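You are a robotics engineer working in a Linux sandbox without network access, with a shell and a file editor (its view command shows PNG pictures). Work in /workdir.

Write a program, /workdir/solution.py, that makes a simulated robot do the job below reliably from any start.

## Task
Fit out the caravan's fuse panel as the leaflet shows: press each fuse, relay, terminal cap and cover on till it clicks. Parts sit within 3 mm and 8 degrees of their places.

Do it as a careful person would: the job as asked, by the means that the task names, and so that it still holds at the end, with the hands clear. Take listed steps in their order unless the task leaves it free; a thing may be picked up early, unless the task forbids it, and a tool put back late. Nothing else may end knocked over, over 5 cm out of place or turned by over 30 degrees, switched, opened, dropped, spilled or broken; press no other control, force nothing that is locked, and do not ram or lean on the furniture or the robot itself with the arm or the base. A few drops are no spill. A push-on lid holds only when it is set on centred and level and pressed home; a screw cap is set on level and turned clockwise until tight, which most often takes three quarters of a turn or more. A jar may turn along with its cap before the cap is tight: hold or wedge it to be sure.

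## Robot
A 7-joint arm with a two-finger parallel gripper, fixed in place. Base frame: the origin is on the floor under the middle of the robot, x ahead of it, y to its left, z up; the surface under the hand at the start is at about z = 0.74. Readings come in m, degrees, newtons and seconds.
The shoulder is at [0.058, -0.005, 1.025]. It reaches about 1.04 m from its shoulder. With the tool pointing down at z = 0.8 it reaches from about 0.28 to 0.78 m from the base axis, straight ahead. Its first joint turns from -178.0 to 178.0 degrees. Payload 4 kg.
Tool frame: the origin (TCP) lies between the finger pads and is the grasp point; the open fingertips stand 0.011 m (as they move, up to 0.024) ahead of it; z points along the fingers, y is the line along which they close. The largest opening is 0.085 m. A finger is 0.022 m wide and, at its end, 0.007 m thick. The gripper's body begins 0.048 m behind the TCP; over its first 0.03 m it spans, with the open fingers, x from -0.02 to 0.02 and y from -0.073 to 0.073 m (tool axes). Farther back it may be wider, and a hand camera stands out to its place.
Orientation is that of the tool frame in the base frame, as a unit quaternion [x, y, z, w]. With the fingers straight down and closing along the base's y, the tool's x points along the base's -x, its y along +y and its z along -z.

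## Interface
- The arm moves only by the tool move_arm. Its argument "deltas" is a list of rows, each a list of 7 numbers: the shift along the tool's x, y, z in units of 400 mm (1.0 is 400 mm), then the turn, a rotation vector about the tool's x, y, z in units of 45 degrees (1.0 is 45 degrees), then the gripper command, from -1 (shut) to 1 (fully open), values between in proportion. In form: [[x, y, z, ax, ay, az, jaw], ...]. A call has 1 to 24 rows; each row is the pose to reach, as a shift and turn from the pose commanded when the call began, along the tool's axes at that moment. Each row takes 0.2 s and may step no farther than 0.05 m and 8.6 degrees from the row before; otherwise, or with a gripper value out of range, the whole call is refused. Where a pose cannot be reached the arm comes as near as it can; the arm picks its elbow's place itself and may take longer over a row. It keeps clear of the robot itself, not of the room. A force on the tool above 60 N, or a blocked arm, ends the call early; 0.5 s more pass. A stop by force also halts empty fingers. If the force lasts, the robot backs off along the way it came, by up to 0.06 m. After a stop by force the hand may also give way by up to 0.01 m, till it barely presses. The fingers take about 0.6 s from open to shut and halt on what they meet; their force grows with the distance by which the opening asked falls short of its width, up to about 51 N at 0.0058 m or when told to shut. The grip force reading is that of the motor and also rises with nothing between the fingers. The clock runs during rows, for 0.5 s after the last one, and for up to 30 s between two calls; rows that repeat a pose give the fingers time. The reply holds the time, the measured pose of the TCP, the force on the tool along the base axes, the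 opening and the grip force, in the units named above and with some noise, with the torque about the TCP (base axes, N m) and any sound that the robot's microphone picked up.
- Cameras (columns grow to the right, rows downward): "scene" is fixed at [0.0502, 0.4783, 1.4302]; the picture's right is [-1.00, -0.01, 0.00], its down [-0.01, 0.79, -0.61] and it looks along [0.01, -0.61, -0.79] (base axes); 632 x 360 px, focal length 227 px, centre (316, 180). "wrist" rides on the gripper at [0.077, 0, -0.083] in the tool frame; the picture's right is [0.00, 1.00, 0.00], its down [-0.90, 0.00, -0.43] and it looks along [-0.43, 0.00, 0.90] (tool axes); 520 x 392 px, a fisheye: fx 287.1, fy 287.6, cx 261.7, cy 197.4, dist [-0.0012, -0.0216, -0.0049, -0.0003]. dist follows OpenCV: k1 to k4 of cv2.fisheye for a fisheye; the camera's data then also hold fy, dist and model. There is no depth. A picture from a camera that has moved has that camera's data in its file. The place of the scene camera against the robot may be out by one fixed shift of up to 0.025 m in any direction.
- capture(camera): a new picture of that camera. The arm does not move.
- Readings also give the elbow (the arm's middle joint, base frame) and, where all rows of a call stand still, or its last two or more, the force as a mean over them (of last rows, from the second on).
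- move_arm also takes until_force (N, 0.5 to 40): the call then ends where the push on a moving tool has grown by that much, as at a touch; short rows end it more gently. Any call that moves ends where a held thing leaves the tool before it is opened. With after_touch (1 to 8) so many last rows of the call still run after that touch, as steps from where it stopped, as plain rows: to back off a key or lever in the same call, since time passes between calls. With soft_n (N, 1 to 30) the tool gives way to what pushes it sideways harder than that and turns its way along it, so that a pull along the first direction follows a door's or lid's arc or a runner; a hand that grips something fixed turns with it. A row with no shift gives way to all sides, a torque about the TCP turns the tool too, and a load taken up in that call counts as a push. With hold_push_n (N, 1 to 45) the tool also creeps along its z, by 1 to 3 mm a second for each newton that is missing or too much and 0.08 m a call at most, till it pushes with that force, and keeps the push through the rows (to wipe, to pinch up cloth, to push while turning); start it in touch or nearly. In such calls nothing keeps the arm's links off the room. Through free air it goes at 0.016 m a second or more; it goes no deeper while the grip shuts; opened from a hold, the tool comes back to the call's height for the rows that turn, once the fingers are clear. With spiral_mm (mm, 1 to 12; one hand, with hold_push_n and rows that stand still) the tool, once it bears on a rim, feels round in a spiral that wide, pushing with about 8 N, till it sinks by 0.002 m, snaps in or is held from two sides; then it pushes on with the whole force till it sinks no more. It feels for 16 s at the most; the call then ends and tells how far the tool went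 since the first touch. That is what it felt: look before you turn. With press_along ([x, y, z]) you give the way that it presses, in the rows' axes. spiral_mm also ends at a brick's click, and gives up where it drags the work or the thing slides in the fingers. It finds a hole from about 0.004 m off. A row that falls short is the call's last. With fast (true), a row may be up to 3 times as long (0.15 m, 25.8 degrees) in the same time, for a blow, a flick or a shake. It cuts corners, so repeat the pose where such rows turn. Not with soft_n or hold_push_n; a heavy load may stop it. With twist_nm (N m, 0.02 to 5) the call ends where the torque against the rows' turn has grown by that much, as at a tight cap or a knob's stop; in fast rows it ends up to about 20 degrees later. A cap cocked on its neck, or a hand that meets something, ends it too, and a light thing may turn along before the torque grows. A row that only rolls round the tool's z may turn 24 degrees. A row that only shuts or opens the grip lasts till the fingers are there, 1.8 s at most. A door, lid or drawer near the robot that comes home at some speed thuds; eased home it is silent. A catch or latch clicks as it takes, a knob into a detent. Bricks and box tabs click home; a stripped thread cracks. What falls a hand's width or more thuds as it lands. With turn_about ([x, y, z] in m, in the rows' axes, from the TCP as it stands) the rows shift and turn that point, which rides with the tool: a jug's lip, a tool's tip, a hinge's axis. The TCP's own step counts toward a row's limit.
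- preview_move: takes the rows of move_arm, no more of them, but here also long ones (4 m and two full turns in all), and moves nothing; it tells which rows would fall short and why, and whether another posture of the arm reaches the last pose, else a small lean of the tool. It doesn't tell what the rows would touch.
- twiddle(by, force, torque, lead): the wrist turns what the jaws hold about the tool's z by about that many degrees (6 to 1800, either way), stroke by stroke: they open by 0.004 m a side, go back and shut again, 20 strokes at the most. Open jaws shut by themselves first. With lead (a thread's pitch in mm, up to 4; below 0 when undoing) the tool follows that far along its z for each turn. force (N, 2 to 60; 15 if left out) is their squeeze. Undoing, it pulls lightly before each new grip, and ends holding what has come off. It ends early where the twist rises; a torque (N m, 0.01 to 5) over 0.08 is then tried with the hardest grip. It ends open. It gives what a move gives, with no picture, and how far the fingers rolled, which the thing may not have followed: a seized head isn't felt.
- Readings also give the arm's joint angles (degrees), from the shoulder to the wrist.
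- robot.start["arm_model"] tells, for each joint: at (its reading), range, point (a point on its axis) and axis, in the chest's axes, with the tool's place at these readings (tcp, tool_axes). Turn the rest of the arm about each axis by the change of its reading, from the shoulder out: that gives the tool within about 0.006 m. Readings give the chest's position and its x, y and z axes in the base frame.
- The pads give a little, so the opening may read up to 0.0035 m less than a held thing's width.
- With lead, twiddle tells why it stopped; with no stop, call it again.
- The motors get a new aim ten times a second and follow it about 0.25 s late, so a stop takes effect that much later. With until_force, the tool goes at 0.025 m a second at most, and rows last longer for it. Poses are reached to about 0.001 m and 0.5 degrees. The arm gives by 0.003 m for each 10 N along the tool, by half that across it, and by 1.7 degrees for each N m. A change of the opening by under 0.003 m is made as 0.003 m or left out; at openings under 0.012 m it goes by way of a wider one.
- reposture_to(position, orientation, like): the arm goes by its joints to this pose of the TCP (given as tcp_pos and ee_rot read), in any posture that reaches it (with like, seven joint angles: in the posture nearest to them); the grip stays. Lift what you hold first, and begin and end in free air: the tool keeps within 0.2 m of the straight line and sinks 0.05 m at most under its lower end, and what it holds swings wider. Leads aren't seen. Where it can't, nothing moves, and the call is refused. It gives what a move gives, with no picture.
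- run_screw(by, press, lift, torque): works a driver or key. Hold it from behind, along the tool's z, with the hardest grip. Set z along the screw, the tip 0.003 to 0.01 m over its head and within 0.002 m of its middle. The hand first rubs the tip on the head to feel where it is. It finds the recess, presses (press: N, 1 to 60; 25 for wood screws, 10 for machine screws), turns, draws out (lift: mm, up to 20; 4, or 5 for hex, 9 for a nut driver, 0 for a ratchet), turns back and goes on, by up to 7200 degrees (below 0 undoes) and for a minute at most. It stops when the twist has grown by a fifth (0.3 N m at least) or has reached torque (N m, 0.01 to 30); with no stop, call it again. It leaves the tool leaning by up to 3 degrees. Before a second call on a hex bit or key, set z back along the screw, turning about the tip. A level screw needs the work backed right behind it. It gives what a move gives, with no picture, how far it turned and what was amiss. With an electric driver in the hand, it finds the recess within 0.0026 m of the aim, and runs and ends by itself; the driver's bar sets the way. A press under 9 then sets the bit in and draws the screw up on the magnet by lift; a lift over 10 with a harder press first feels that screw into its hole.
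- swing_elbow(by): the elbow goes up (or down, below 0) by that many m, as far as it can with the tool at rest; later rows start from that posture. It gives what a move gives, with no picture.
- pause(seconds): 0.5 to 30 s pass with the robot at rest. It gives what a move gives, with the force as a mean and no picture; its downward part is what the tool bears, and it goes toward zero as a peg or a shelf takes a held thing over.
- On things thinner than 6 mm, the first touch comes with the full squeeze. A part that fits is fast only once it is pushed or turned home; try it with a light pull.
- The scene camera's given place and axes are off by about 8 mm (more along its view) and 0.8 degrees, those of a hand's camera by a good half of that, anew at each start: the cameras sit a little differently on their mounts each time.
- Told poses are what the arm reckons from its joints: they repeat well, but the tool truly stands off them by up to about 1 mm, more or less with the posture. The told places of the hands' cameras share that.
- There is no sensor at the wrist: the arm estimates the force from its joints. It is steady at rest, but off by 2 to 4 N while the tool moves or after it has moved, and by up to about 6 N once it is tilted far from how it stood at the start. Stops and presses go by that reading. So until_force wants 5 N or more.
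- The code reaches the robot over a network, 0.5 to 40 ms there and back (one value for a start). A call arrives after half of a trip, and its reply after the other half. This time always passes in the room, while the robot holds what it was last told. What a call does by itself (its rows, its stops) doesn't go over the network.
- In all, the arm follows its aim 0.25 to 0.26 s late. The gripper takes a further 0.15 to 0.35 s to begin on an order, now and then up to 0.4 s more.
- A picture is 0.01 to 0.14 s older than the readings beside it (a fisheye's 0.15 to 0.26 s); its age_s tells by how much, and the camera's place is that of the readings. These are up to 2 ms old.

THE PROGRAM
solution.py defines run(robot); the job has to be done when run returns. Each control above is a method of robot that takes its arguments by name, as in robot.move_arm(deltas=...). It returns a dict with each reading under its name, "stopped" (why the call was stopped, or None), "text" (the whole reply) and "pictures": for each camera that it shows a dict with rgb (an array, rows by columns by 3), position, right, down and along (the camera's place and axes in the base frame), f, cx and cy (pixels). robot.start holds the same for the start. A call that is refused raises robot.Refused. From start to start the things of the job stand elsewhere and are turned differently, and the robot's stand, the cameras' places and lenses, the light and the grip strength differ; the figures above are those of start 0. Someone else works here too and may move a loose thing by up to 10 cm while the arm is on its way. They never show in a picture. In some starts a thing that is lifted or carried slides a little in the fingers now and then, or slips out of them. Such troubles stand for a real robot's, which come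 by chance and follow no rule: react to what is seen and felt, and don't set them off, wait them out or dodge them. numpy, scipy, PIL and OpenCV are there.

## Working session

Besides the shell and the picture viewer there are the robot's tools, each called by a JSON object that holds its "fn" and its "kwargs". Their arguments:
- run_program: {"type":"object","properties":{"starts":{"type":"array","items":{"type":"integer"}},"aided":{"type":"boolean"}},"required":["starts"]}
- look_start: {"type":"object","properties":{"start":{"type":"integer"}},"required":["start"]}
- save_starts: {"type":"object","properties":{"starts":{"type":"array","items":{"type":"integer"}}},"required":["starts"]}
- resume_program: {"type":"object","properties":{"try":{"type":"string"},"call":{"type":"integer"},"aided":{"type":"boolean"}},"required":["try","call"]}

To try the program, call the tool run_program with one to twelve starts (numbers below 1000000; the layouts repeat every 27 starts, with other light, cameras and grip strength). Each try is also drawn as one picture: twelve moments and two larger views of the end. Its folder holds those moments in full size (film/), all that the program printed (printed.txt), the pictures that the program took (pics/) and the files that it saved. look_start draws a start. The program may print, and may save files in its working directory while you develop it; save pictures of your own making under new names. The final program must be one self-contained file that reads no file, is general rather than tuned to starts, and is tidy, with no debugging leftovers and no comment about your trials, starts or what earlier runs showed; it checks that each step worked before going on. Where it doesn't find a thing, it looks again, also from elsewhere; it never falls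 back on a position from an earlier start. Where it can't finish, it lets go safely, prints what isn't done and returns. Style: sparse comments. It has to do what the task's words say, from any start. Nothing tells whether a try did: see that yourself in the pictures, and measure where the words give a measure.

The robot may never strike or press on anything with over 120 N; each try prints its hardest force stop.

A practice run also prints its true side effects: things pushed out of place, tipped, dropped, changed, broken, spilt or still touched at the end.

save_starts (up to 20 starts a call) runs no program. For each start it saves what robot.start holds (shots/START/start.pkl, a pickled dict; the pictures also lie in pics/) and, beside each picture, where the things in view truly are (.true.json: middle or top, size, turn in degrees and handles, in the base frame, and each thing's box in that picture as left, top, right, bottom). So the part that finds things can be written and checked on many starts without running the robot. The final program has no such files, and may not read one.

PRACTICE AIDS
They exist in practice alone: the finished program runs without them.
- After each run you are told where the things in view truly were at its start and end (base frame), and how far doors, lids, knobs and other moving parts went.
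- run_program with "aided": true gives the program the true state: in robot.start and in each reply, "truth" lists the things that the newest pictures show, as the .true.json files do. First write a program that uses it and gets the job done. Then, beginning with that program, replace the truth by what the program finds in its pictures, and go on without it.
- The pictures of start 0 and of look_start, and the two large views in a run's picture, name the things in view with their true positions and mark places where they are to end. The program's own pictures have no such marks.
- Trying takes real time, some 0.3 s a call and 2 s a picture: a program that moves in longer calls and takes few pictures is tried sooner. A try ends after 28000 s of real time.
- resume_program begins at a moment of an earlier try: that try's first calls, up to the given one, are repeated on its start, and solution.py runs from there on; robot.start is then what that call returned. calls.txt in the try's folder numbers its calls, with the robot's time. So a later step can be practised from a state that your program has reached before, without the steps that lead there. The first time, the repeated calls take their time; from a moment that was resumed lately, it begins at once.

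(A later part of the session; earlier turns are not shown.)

```bash
cd /workdir && cat src/40_* src/50_*
```

```text
class Solid:
    """Convex pieces of one paint, kept as edges with the two faces that meet there."""

    def __init__(self, pieces):
        self.clouds, points, ends, planes = [], [], [], []
        for piece in pieces:
            hull, first = ConvexHull(piece), len(points)
            for face, (triangle, neighbours) in enumerate(zip(hull.simplices, hull.neighbors)):
                for k, other in enumerate(neighbours):
                    normal, other_normal = hull.equations[[face, other], :3]
                    if other > face and normal @ other_normal < 0.9999:
                        a, b = piece[np.delete(triangle, k)]
                        a, b = (a, b) if np.cross(normal, other_normal) @ (b - a) < 0 else (b, a)
                        n = int(np.ceil(np.linalg.norm(b - a) / 0.036))
                        ends += [(len(points) + i, len(points) + i + 1) for i in range(n)]
                        planes += [hull.equations[[face, other]]] * n
                        points += list(np.linspace(a, b, n + 1))
            self.clouds.append(np.unique(np.round(points[first:], 7), axis=0))
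        self.points, index = np.unique(np.round(points, 7), axis=0, return_inverse=True)
        self.ends, self.planes = index.ravel()[ends], np.array(planes)

    def outline(self, view, poses):
        """The silhouettes' edges in pixels, for many poses at once: whose they are, their starts and their steps."""
        eyes = np.einsum('hji,hj->hi', poses[:, :3, :3], view.eye - poses[:, :3, 3])
        facing = np.tensordot(eyes, self.planes[..., :3], (1, 2)) + self.planes[..., 3] > 0
        owner, edge = np.nonzero(facing[..., 0] != facing[..., 1])
        pixels = view.project(self.points @ poses[:, :3, :3].transpose(0, 2, 1) + poses[:, None, :3, 3])
        forward = facing[owner, edge, 0].astype(int)
        start = pixels[owner, self.ends[edge, 1 - forward]]
        return owner, start, pixels[owner, self.ends[edge, forward]] - start

    def area(self, view, pose):
        _, start, step = self.outline(view, pose[None])
        return np.sum(start[:, 0] * step[:, 1] - start[:, 1] * step[:, 0]) / 2


class Shape:
    """A kind of thing. A part's origin is where it meets its seat, z is up when fitted, and it is gripped along y."""

    def __init__(self, name, body, blades=(), ups=((0, 0, 1),), lid=(), inside=(), spin=180):
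        self.name = name
        self.body, self.blades, self.lid, self.inside = (Solid(some) if some else None for some in (body, blades, lid, inside))
        self.clouds = self.body.clouds + (self.blades.clouds if blades else [])
        self.points = np.concatenate(self.clouds)
        self.core, self.bounds = extent(self.body.points), extent(self.points)
        self.middle = self.core.mean(0)
        self.radius = np.linalg.norm(self.points - self.middle, axis=1).max()
        self.ups, self.round = unit(ups), spin < 180
        self.spins = [frame(R=turn(z=angle)) for angle in range(0, 360, spin)]  # the turns that leave it as it is
        self.pitch = 12 * MM if self.radius > 0.2 else min(self.radius / 7, 4 * MM)
        self.skin = np.concatenate([hull_skin(cloud, self.pitch) for cloud in self.clouds])

    def resting(self, up, yaw, spot):
        """The pose in which the thing rests on a level spot with its axis `up` upward."""
        R = turn(z=yaw) @ Rotation.align_vectors([UP], [up])[0].as_matrix()
        place = spot - R @ self.middle
        return frame([*place[:2], spot[2] - (self.points @ up).min()], R)

    def showing(self, poses):
        """The solids that show the paint for sure, with weights. Of a clear hood these are the faces that look up."""
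        if not self.lid:
            return [(self.body, np.ones(len(poses)))]
        _, side, top = unit(poses[:, 2, :3]).T
        return [(self.lid, np.maximum(top, 0) ** 2), (self.inside, np.minimum(top, 0) ** 2), (self.body, side ** 2)]


def block(x, y, z):
    return corners(box(x, y, z))


FUSE = Shape('fuse', [np.r_[block(span(0, 5), span(0, 18.4), (0, 12)), block(span(0, 6), span(0, 19.1), (10, 12))]],
             [block(span(0, 0.7), span(y, 5.2), (-6.5, 0)) for y in (-4.65, 4.65)],
             ups=[(1, 0, 0.05), (0, 1, 0), (0, 0, -1)])
RELAY = Shape('relay', [block(span(0, 16), span(0, 23), (0, 25))],
              [block(span(x, 0.8), span(y, 6.3), (-10, 0)) for x in (-4, 4) for y in (-5, 5)],
              ups=[(1, 0, 0), (0, 1, 0), (0, 0, -1), (0, 0, 1)])
CAP = Shape('terminal cap', [np.r_[circle(0, 0, 9.6, 0, 12), circle(0, 0, 9.6, 18, 12), circle(0, 0, 7.8, 21, 12)]],
            ups=[(0, 0, 1), (1, 0, 0), (0, 0, -1)], spin=20)
COVER = Shape('fuse cover', [block(span(0, 136), span(0, 31), (0, 25))], ups=[(0, 0, 1), (1, 0, 0), (0, 1, 0), (0, 0, -1)],
              lid=[block(span(0, 136), span(0, 31), (23, 25))],
              inside=[block(span(0, 132), span(0, 27), (23, 23.2))]
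              + [block(span(0, 132), span(y, 2), (0, 0.2)) for y in (-14.5, 14.5)]
              + [block(span(x, 2), span(0, 31), (0, 0.2)) for x in (-67, 67)])
FUSE_HOLDER = Shape('fuse holder', [block(span(0, 160), span(0, 40), (0, 12))])
RELAY_HOLDER = Shape('relay holder', [block(span(0, 132), span(0, 40), (0, 8))])
LEAFLET = Shape('leaflet', [np.r_[block(span(0, 420), (-96, 96), (0, 2)), block(span(0, 420), (44, 50), (263, 265))]])

NODES, WEIGHTS = np.polynomial.legendre.leggauss(5)


class Evidence:
    """What one picture says for and against a paint near some place, summed quickly over any silhouette."""

    def __init__(self, view, paint, unknown, around):
        self.view = view
        pixels = view.project(around)
        self.low = np.clip(pixels.min(0) - 12, 0, np.array(unknown.shape[::-1]) - 24).astype(int)
        high = np.maximum(pixels.max(0) + 12, self.low + 24).astype(int)
        window = np.s_[self.low[1]:high[1], self.low[0]:high[0]]
        own, table = view.paints[paint][window], view.paints['table'][window]
        valid = view.clear[window] * ~unknown[window]
        votes = (own - table - 0.3 * np.maximum(1 - own - table, 0)) * valid
        self.flows = {'votes': self.flow(votes), 'area': self.flow(valid)}
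        if paint == 'clear':
            hints = votes * np.where(votes > 0, 0.8, 0.1)  # an upright clear wall may show or not
            self.flows.update(hints=self.flow(hints), rest=self.flow(votes - hints))

    @staticmethod
    def flow(values):
        """A field whose outflow from any region is the sum of the values inside it."""
        size = [cv2.getOptimalDFTSize(n + 16) for n in values.shape]
        spectrum = np.fft.rfft2(values, size)
        ky, kx = 2j * np.pi * np.fft.fftfreq(size[0])[:, None], 2j * np.pi * np.fft.rfftfreq(size[1])
        potential = spectrum / (kx * kx + ky * ky + 1e-12)
        across = np.fft.irfft2(potential * kx, size) + spectrum[0, 0].real / np.prod(size) * np.arange(size[1])
        return np.dstack([across, np.fft.irfft2(potential * ky, size)]).astype(np.float32)

    def total(self, solid, poses, which='votes'):
        owner, start, step = solid.outline(self.view, poses)
        size = np.array(self.flows[which].shape[1::-1]) - 9
        start, end = np.clip(start - self.low, 0, size), np.clip(start + step - self.low, 0, size)
        step = end - start
        flow = np.tensordot(WEIGHTS / 2, sample(self.flows[which], start + step * (NODES[:, None, None] + 1) / 2), 1)
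        return np.bincount(owner, flow[:, 0] * step[:, 1] - flow[:, 1] * step[:, 0], len(poses))


def climb(score, starts, pivot, spread, rounds, tries, axes=np.eye(3)):
    """Random search that improves many poses at once. `spread` is in mm and degrees along the given axes."""
    random = np.random.default_rng(0)
    means, shapes = np.zeros((len(starts), 6)), np.tile(np.eye(6), (len(starts), 1, 1))
    pivots = starts[:, :3, :3] @ pivot + starts[:, :3, 3]

    def moved(steps):
        steps = steps * spread
        R = Rotation.from_rotvec(steps[..., 3:].reshape(-1, 3) @ axes.T, degrees=True).as_matrix()
        poses = np.repeat(starts[:, None], steps.shape[1], 1)
        poses[..., :3, :3] = R.reshape(*steps.shape[:2], 3, 3) @ poses[..., :3, :3]
        poses[..., :3, 3] = pivots[:, None] + steps[..., :3] @ axes.T * MM - poses[..., :3, :3] @ pivot
        return poses.reshape(-1, 4, 4)

    for _ in range(rounds):
        noise = random.normal(size=(len(starts), tries // 2, 6))
        steps = means[:, None] + np.concatenate([noise, -noise], 1) @ np.linalg.cholesky(shapes).transpose(0, 2, 1)
        order = np.argsort(-score(moved(steps)).reshape(len(starts), -1), axis=1)[:, :tries // 5]
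        best = np.take_along_axis(steps, order[..., None], 1) - means[:, None]
        means += best.mean(1)
        shapes = 0.3 * shapes + 0.7 * best.transpose(0, 2, 1) @ best / best.shape[1] + 1e-6 * np.eye(6)
    poses = moved(means[:, None])
    return poses, score(poses)
SHAPES_BY_PAINT = {'white': (FUSE_HOLDER, RELAY_HOLDER), 'clear': (COVER,), 'red': (FUSE, CAP), 'orange': (FUSE,),
                   'yellow': (FUSE,), 'green': (FUSE,), 'blue': (FUSE,), 'purple': (RELAY,), 'black': (RELAY, CAP)}


class Seat:
    """Where a part belongs. `mouth` is how high above it the part first meets its socket."""

    def __init__(self, shape, paint, x, y, z, mouth, name):
        self.shape, self.paint, self.mouth, self.name = shape, paint, mouth * MM, name
        self.place = np.array([x, y, z]) * MM


ROWS = list(zip(ROW_YS, ('back', 'front')))
SEATS = ([Seat(FUSE, paint, x, y, BLOCK_TOP, 6.5, f'{paint} fuse in place {k + 1} of the {row} row')
          for (y, row), paints in zip(ROWS, ROW_COLOURS) for k, (x, paint) in enumerate(zip(FUSE_XS, paints))]
         + [Seat(RELAY, paint, RELAY_X, y, SOCKET_TOP, 10, f'{paint} relay in socket {k + 1}')
            for k, (y, paint) in enumerate(zip(RELAY_YS, RELAY_COLOURS))]
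         + [Seat(CAP, paint, POST_X, y, PANEL_TOP, POST_TOP - PANEL_TOP, f'{paint} terminal cap')
            for y, paint in zip(ROW_YS, CAP_COLOURS)]
         + [Seat(COVER, 'clear', FUSE_XS[2], y, PANEL_TOP, BLOCK_TOP - PANEL_TOP, f'cover of the {row} row')
            for y, row in ROWS])


class Thing:
    def __init__(self, shape, paint, pose, score=0.0, quality=1.0, detail=0.0):
        self.shape, self.paint, self.pose = shape, paint, pose
        self.score, self.quality, self.detail = score, quality, detail
        self.fitted = None  # the seat that it has clicked into

    def __str__(self):
        return f'{self.paint} {self.shape.name}'

    def told(self): return f'{self} at {apply(self.pose, self.shape.bounds.mean(0)).round(4)} yaw {heading(-self.pose[:3, 2] if self.shape.blades else self.pose[:3, 0]):.1f} up {self.pose[2, :3].round(2)} q {self.quality:.2f} n {self.detail:.0f}'  # DBG
    @property
    def middle(self):
        return apply(self.pose, self.shape.middle)

    @property
    def bottom(self):
        return apply(self.pose, self.shape.points)[:, 2].min()

    @property
    def height(self):
        return np.ptp(apply(self.pose, self.shape.points)[:, 2])

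    @property
    def breadth(self):
        return min(cv2.minAreaRect((apply(self.pose, self.shape.points)[:, :2] / MM).astype(np.float32))[1]) * MM

    def across(self, tool):
        """The thing's width along the line on which the fingers close."""
        return np.ptp(apply(self.pose, self.shape.points) @ tool[:3, 1])

    def lies_square(self, table):
        level = max(np.max(self.shape.ups @ (self.pose @ spin)[2, :3]) for spin in self.shape.spins)
        return level > 0.995 and abs(self.bottom - table) < 1.5 * MM

    def clouds(self, solid=None):
        return [apply(self.pose, cloud) for cloud in (solid or self.shape).clouds]

    def as_lump(self):
        """A round stand-in, which may be gripped from any side."""
        points = apply(self.pose, self.shape.points)
        (x, y), radius = cv2.minEnclosingCircle((points[:, :2] / MM).astype(np.float32))
        disc = np.r_[circle(0, 0, radius, 0, 12), circle(0, 0, radius, self.height / MM, 12)]
        return Thing(Shape('lump', [disc], spin=10), self.paint, frame([x * MM, y * MM, self.bottom]))


class Scene:
    """What is known of the table: the panel, the leaflet, the holders and the parts."""

    def __init__(self, panel, views):
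        self.panel, self.table = panel, panel[2, 3]
        self.things, self.hunches = [], []
        self.cover_astray, self.misjudged = False, None
        points = grid(panel[:3, 3], 0.2, 0.005).reshape(-1, 3)
        points = points[box_distance(PANEL_BODY, apply(inverse(panel), points)) > 0.04]
        self.gains = TABLE_RGB / self.colour(views, points, 1.2)
        self.white = self.gains * self.colour(views, apply(panel, BARE_PANEL))
        for view in views:
            self.paint(view)
        self.edge = self.find_table_edge(views)
        self.find_leaflet(views)

    @staticmethod
    def colour(views, points, least_warmth=0.0):
        colours = np.concatenate([sample(view.rgb, view.project(points[view.shows(points)])) for view in views])
        return np.median(colours[colours[:, 0] > least_warmth * colours[:, 2]], axis=0)

    def paint(self, view):
        view.paints = paint_maps(view.rgb * self.gains)
        body, blocks = (view.covered([apply(self.panel, box_skin(b, 0.03)) for b in boxes], 0)
                        for boxes in ([PANEL_BODY], PANEL_BLOCKS))
        brown = view.paints['table'] * cv2.erode(body.astype(np.uint8), np.ones((5, 5)))
        view.paints['table'] -= brown
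        for paint in ('orange', 'yellow'):  # in shade these look like the table
            view.paints[paint] += 0.45 * brown
        if self.cover_astray:
            view.paints['clear'][body] = haze_map(view.rgb * self.gains, self.white, blocks)[body]

    def find_table_edge(self, views):
        points = grid(self.panel[:3, 3], 0.9, 0.01)
        shown = [view.shows(points) for view in views]
        wood = sum(seen * sample(view.paints['table'], view.project(points)) for view, seen in zip(views, shown))
        wood = cv2.morphologyEx((wood > 0.6 * sum(shown) + 0.1).astype(np.uint8), cv2.MORPH_OPEN, np.ones((5, 5)))
        labels = cv2.connectedComponents(wood)[1]
        return cv2.convexHull(points[labels == np.bincount(labels[wood > 0]).argmax()][:, :2].astype(np.float32))

    def inside(self, point):
        """How far a place lies inside the table's edge."""
        return cv2.pointPolygonTest(self.edge, (float(point[0]), float(point[1])), True)

    def over_panel(self, point, margin=0.0):
        return box_distance(PANEL_BODY, apply(inverse(self.panel), [*point[:2], self.table + MM])) < margin

    def find_leaflet(self, views):
        starts = np.array([self.panel @ frame([x, y, 0], turn(z=yaw))
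                           for x in (-0.25, 0, 0.25) for y in (0.28, 0.4) for yaw in (-15, 15)])
        room = apply(self.panel, box_skin(box((-500, 500), (150, 550), (0, 270)), 0.05))
        views = sorted(views, key=lambda view: -view.shows(room).sum())[:4]
        evidence = [Evidence(view, 'white', self.unknown(view, 'white'), room) for view in views]

        def score(poses):
            return sum(each.total(LEAFLET.body, poses) for each in evidence)

        poses, scores = climb(score, starts, LEAFLET.middle, np.array([50, 30, 0, 0, 0, 8]), 4, 20)
        poses, scores = climb(score, poses[[scores.argmax()]], LEAFLET.middle, np.array([15, 15, 0, 0, 0, 3]), 10, 40)
        if scores[0] > 0:
            self.things.append(Thing(LEAFLET, 'white', poses[0]))

    def unknown(self, view, paint, but=None, on_panel=False):
        """The pixels that say nothing about a thing of this paint, since something known may account for them."""
        haze = paint == 'clear' and self.cover_astray
        if haze:
            boxes = PANEL_POSTS + PANEL_TABS
        elif paint in ('white', 'clear', 'metal') or not on_panel:
            boxes = PANEL_BOXES
        else:
            boxes = PANEL_POSTS + (walls(PANEL_BODY) + PANEL_TABS + PANEL_BLOCKS) * (paint == 'black')
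        clouds = [box_skin(b, 0.03) for b in boxes] + [shape for shape, colour in PANEL_PRINT if colour == paint or haze]
        clouds = [apply(self.panel, cloud) for cloud in clouds]
        for thing in self.things:
            if thing is not but:
                grey = {thing.paint, paint} <= {'white', 'clear', 'metal', 'black'}
                if paint == 'black' and thing.shape in SHAPES_BY_PAINT['white']:
                    clouds += [apply(thing.pose, box_skin(b, 0.03)) for b in walls(thing.shape.core)]
                elif thing.paint == paint or thing.shape is LEAFLET or grey or haze:
                    clouds += thing.clouds()
                elif paint == 'metal' and thing.shape.blades:
                    clouds += thing.clouds(thing.shape.blades)
        return view.covered(clouds, 2)

    def supports(self, view, pixel, height):
        """The spots on the table, the panel, a holder or a cover on which a thing seen at this pixel could lie."""
        tops = [(self.panel, b) for b in [PANEL_BODY] + PANEL_BLOCKS]
        tops += [(thing.pose, thing.shape.core) for thing in self.things
                 if thing.shape in (FUSE_HOLDER, RELAY_HOLDER, COVER) and thing.pose[2, 2] > 0.99]
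        spots = []
        for pose, b in [(None, np.zeros((2, 3)))] + tops:
            spot = view.on_level(pixel, self.table + b[1, 2] + height) - height * UP
            if pose is None:
                if self.inside(spot) > 0.02 and not self.over_panel(spot):
                    spots.append(spot)
            elif box_distance(b, apply(inverse(pose), spot)) < 0.002:
                spots.append(spot)
        return spots

    def witnesses(self, views, shape, place):
        """The few pictures that show a place best."""
        probes = place + 0.5 * shape.radius * np.array([bearing(a) for a in range(0, 360, 45)] + [np.zeros(3)])
        worth = [view.shows(probes).mean() * max(unit(view.eye - place)[2] - 0.4, 0) / np.sum((view.eye - place) ** 2)
                 for view in views]
        return [views[i] for i in np.argsort(worth)[::-1][:3] if worth[i] > 0.1 * max(worth)]

    def judge(self, shape, paint, views, place, but=None):
        """Two functions of poses: the pictures' score for a thing there, and the Thing that one pose amounts to."""
        around = place + block(*[span(0, (3.2 if shape.lid else 2.2) * shape.radius / MM + 12)] * 2, (-15, 25))
        body = [Evidence(view, paint, self.unknown(view, paint, but, self.over_panel(place)), around) for view in views]
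        blades = [Evidence(view, 'metal', self.unknown(view, 'metal', but), around) for view in views if shape.blades]

        def shown(poses, which):
            return sum(weight * each.total(solid, poses, which) for solid, weight in shape.showing(poses) for each in body)

        def score(poses):
            away = np.linalg.norm((poses[:, :3, :3] @ shape.middle + poses[:, :3, 3] - place)[:, :2], axis=1)
            tether = 100 * np.maximum(away - 1.2 * shape.radius - 5 * MM, 0) / MM
            if shape.lid:
                return shown(poses, 'rest') + sum(each.total(shape.body, poses, 'hints') for each in body) - tether
            return shown(poses, 'votes') + 0.7 * sum(each.total(shape.blades, poses) for each in blades) - tether

        def verdict(pose):
            both = np.array([pose, pose @ frame(-0.4 * shape.middle, 1.4 * np.eye(3))])
            rim_votes, rim = (np.diff(sum(each.total(shape.body, both, which) for each in body))[0] for which in ('votes', 'area'))
            votes, area = (shown(pose[None], which)[0] for which in ('votes', 'area'))
            whole = min(shape.body.area(view, pose) for view in views)
            judged = area > (0.35 if votes > 0 else 0.1) * whole
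            quality = votes / area - 2 * max(rim_votes, 0) / max(rim, 1) if judged else np.nan
            return Thing(shape, paint, pose, score(pose[None])[0], quality, area)

        return score, verdict

    def fit(self, shape, paint, views, spot, but=None):
        """The pose of a thing that lies near a spot, from the pictures that show it."""
        views = self.witnesses(views, shape, spot)
        if not views:
            return None
        score, verdict = self.judge(shape, paint, views, spot, but)
        ups, wrong = shape.ups, self.misjudged
        if wrong and wrong.shape is shape and box_distance(shape.core, apply(inverse(wrong.pose), spot)) < 0.01:
            ups = ups[np.abs(ups @ wrong.pose[2, :3]) < 0.9]
        starts = np.array([shape.resting(up, yaw, spot) for up in ups for yaw in range(0, 180 if up[2] ** 2 == 1 else 360, 30)])
        if shape is COVER and self.cover_astray and self.over_panel(spot, 0.05):
            return verdict(self.rest_on_panel(score, starts))
        reach = 0.2 * shape.radius / MM + 1
        rough, scores = climb(score, starts, shape.middle, np.array([reach, reach, 0, 0, 0, 10]), 4, 20)
        rough = np.concatenate([rough[np.argsort(1e9 * (rough[:, 2, :3] @ up < 0.9) - scores)[:2 if k else 3]]
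                                for k, up in enumerate(ups)])
        poses, scores = climb(score, rough, shape.middle, np.array([reach / 3, reach / 3, 0, 0, 0, 4]), 9, 40)
        bonus = (0.01 if shape.lid else 0.05) * (poses[:, 2, :3] @ shape.ups[0] > 0.9)
        thing = verdict(poses[np.argmax(scores + bonus * np.abs(scores))])
        if len(views) > 1 and thing.quality < 0.85 and paint != 'white':
            tilt = min(12, 0.25 / shape.radius)
            poses, scores = climb(score, rough, shape.middle, np.array([2, 2, 3, tilt, tilt, tilt]), 14, 60)
            leaning = verdict(poses[scores.argmax()])
            if (leaning.score > thing.score + 0.08 * thing.detail and -0.005 < leaning.bottom - spot[2] < 0.016
                    and Room(self, but, spot[2]).distance(shape, leaning.pose) < 6 * MM):
                return leaning
        return thing

    def rest_on_panel(self, score, starts):
        """The best pose for a cover that lies on the panel or leans on it, let down on what is known to stand there."""
        def cells(points):
            return np.clip((points - self.panel[:3, 3])[..., :2] / 0.005 + 80, 0, 160).round().astype(int).T

        points = np.concatenate([apply(self.panel, PANEL_SKIN)] + [apply(thing.pose, thing.shape.skin)
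                                                                   for thing in self.things if thing.shape is not LEAFLET])
        ground = np.full((161, 161), self.table)
        np.maximum.at(ground, tuple(cells(points)), points[:, 2])
        shell = COVER.skin[box_distance(box(span(0, 130), span(0, 26), (-1, 20)), COVER.skin) > 0][::2]
        shell = 0.9 * shell + 0.1 * COVER.middle

        def rested(poses):
            skin = shell @ poses[:, :3, :3].transpose(0, 2, 1) + poses[:, None, :3, 3]
            poses[:, 2, 3] += (ground[tuple(cells(skin))].T - skin[..., 2]).max(1) + 1.3 * MM
            return poses

        def likelihood(poses):
            heights = rested(poses)[:, 2, :3] @ COVER.middle + poses[:, 2, 3] - self.table
            return score(poses) * np.exp(-heights / 0.25)

        poses, scores = climb(likelihood, starts, COVER.middle, np.array([20, 20, 0, 10, 10, 10]), 6, 30)
        poses, scores = climb(likelihood, poses[np.argsort(-scores)[:6]], COVER.middle, np.array([6, 6, 0, 8, 8, 4]), 16, 60)
        return poses[scores.argmax()]

    def refit(self, thing, views):
        """The thing as new pictures show it near its known place; its quality is NaN where they can't show it."""
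        score, verdict = self.judge(thing.shape, thing.paint, views, np.array([*thing.middle[:2], thing.bottom]), thing)
        spread = np.array([1.5, 1.5, 0, 0, 0, min(4, 0.07 / thing.shape.radius)])
        seen = verdict(climb(score, thing.pose[None], thing.shape.middle, spread, 9, 40)[0][0])
        if np.isnan(seen.quality):
            seen.pose = thing.pose
        return seen

    def loose(self, shape=None, paint=None):
        return [thing for thing in self.things if thing.paint != 'white' and not thing.fitted
                and shape in (None, thing.shape) and paint in (None, thing.paint)]

    def covers_on_panel(self):
        return sorted((cover for cover in self.loose(COVER) if self.over_panel(cover.middle, 0.02)), key=lambda cover: cover.quality)

    def wanted(self, shape, paint):
        """How many parts of a kind are still to be fitted."""
        fitted = [thing for thing in self.things if thing.fitted]
        return np.subtract(*(sum((each.shape, each.paint) == (shape, paint) for each in some) for some in (SEATS, fitted)))

    def lacks(self, seat):
        return len(self.loose(seat.shape, seat.paint)) < self.wanted(seat.shape, seat.paint)

    def nearest(self, seat, spot, within=np.inf):
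        """The loose part for a seat that lies nearest to a spot, or None."""
        parts = self.loose(seat.shape, seat.paint)
        distances = [np.linalg.norm((part.middle - spot)[:2]) for part in parts]
        return parts[np.argmin(distances)] if min(distances, default=within) < within else None

    def hunches_for(self, seat):
        """The poor matches for a seat in the last pictures, one for each place, the best first."""
        kept = []
        for hunch in sorted(self.hunches, key=lambda hunch: -hunch.quality):
            if ((hunch.shape, hunch.paint) == (seat.shape, seat.paint)
                    and all(np.linalg.norm((hunch.middle - other.middle)[:2]) > 0.03 for other in kept)):
                kept.append(hunch)
        return kept

    def update(self, views, spot, radius):
        """Takes the things around a spot anew from the pictures."""
        for thing in list(self.things):
            if np.linalg.norm((thing.middle - spot)[:2]) < radius and not thing.fitted and thing.shape is not LEAFLET:
                if thing.paint == 'white':
                    gone = self.refit(thing, views).quality < 0.3
                elif thing.paint == 'clear':
                    gone = not np.isnan(self.refit(thing, views).quality)  # on end or on the panel it doesn't show
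                else:
                    gone = any(view.shows(thing.middle) for view in views)
                if gone:
                    self.things.remove(thing)
        self.detect(views, spot, radius + 0.025)
        for cover in self.covers_on_panel():
            if len(self.loose(COVER)) > self.wanted(COVER, cover.paint):
                self.things.remove(cover)

    def add(self, new):
        self.things = [thing for thing in self.things if thing.fitted or thing.paint != new.paint
                       or np.linalg.norm(thing.middle - new.middle) > 0.5 * new.shape.radius] + [new]

    def blobs(self, views, paint, least):
        """Patches of a paint that nothing known accounts for, the largest first: each as a picture, pixel and place."""
        found = []
        for view in views:
            mask = (view.paints[paint] * view.clear > 0.5) & ~self.unknown(view, paint, on_panel=True)
            mask = cv2.morphologyEx(mask.astype(np.uint8), cv2.MORPH_OPEN, np.ones((3, 3)))
            n, labels, stats, middles = cv2.connectedComponentsWithStats(mask)
            for k in range(1, n):
                place = view.on_level(middles[k], self.table + 0.01)
                distance = np.linalg.norm(place - view.eye)
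                if least < stats[k, 4] * (distance / view.focal[0]) ** 2 < 60 * least and distance < 0.7:
                    pixels = np.argwhere(labels == k)[:, ::-1]
                    found.append((stats[k, 4], view, pixels[np.linalg.norm(pixels - middles[k], axis=1).argmin()], place))
        return [blob[1:] for blob in sorted(found, key=lambda blob: -blob[0])]

    def detect(self, views, around=np.zeros(3), radius=np.inf):
        """Adds the things that the pictures show and that aren't known yet. Poor matches are kept as hunches."""
        self.hunches = []
        for paint, shapes in SHAPES_BY_PAINT.items():
            shapes, tried = [shape for shape in shapes if paint == 'white' or self.wanted(shape, paint)], []
            for _ in range(2 if shapes else 0):  # things of one paint that touch come apart in the second round
                least = 0.25 * min(np.prod(np.sort(np.ptp(shape.core, axis=0))[::2]) for shape in shapes)
                for view, pixel, place in self.blobs(views, paint, least):
                    if (np.linalg.norm((place - around)[:2]) > radius or sum(np.linalg.norm(place - old) < 0.01 for old in tried) > 1
                            or self.unknown(view, paint, on_panel=True)[pixel[1], pixel[0]]):
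                        continue
                    tried.append(place)
                    spots = self.supports(view, pixel, 0.5 * np.ptp(shapes[0].core, axis=0).min())
                    found = [self.fit(shape, paint, views, spot) for shape in shapes for spot in spots]
                    found = [thing for thing in found if thing and thing.quality > -1 and thing.detail > 80]
                    good = [thing for thing in found if thing.quality > 0.45]
                    if good:
                        self.add(max(good, key=lambda thing: thing.score))
                        log('   seen', self.things[-1].told())  # DBG
                    else:
                        self.hunches += found
                        if paint != 'white': log('    rejected', paint, [(t.middle.round(3).tolist(), round(t.quality, 2)) for t in found])  # DBG
```

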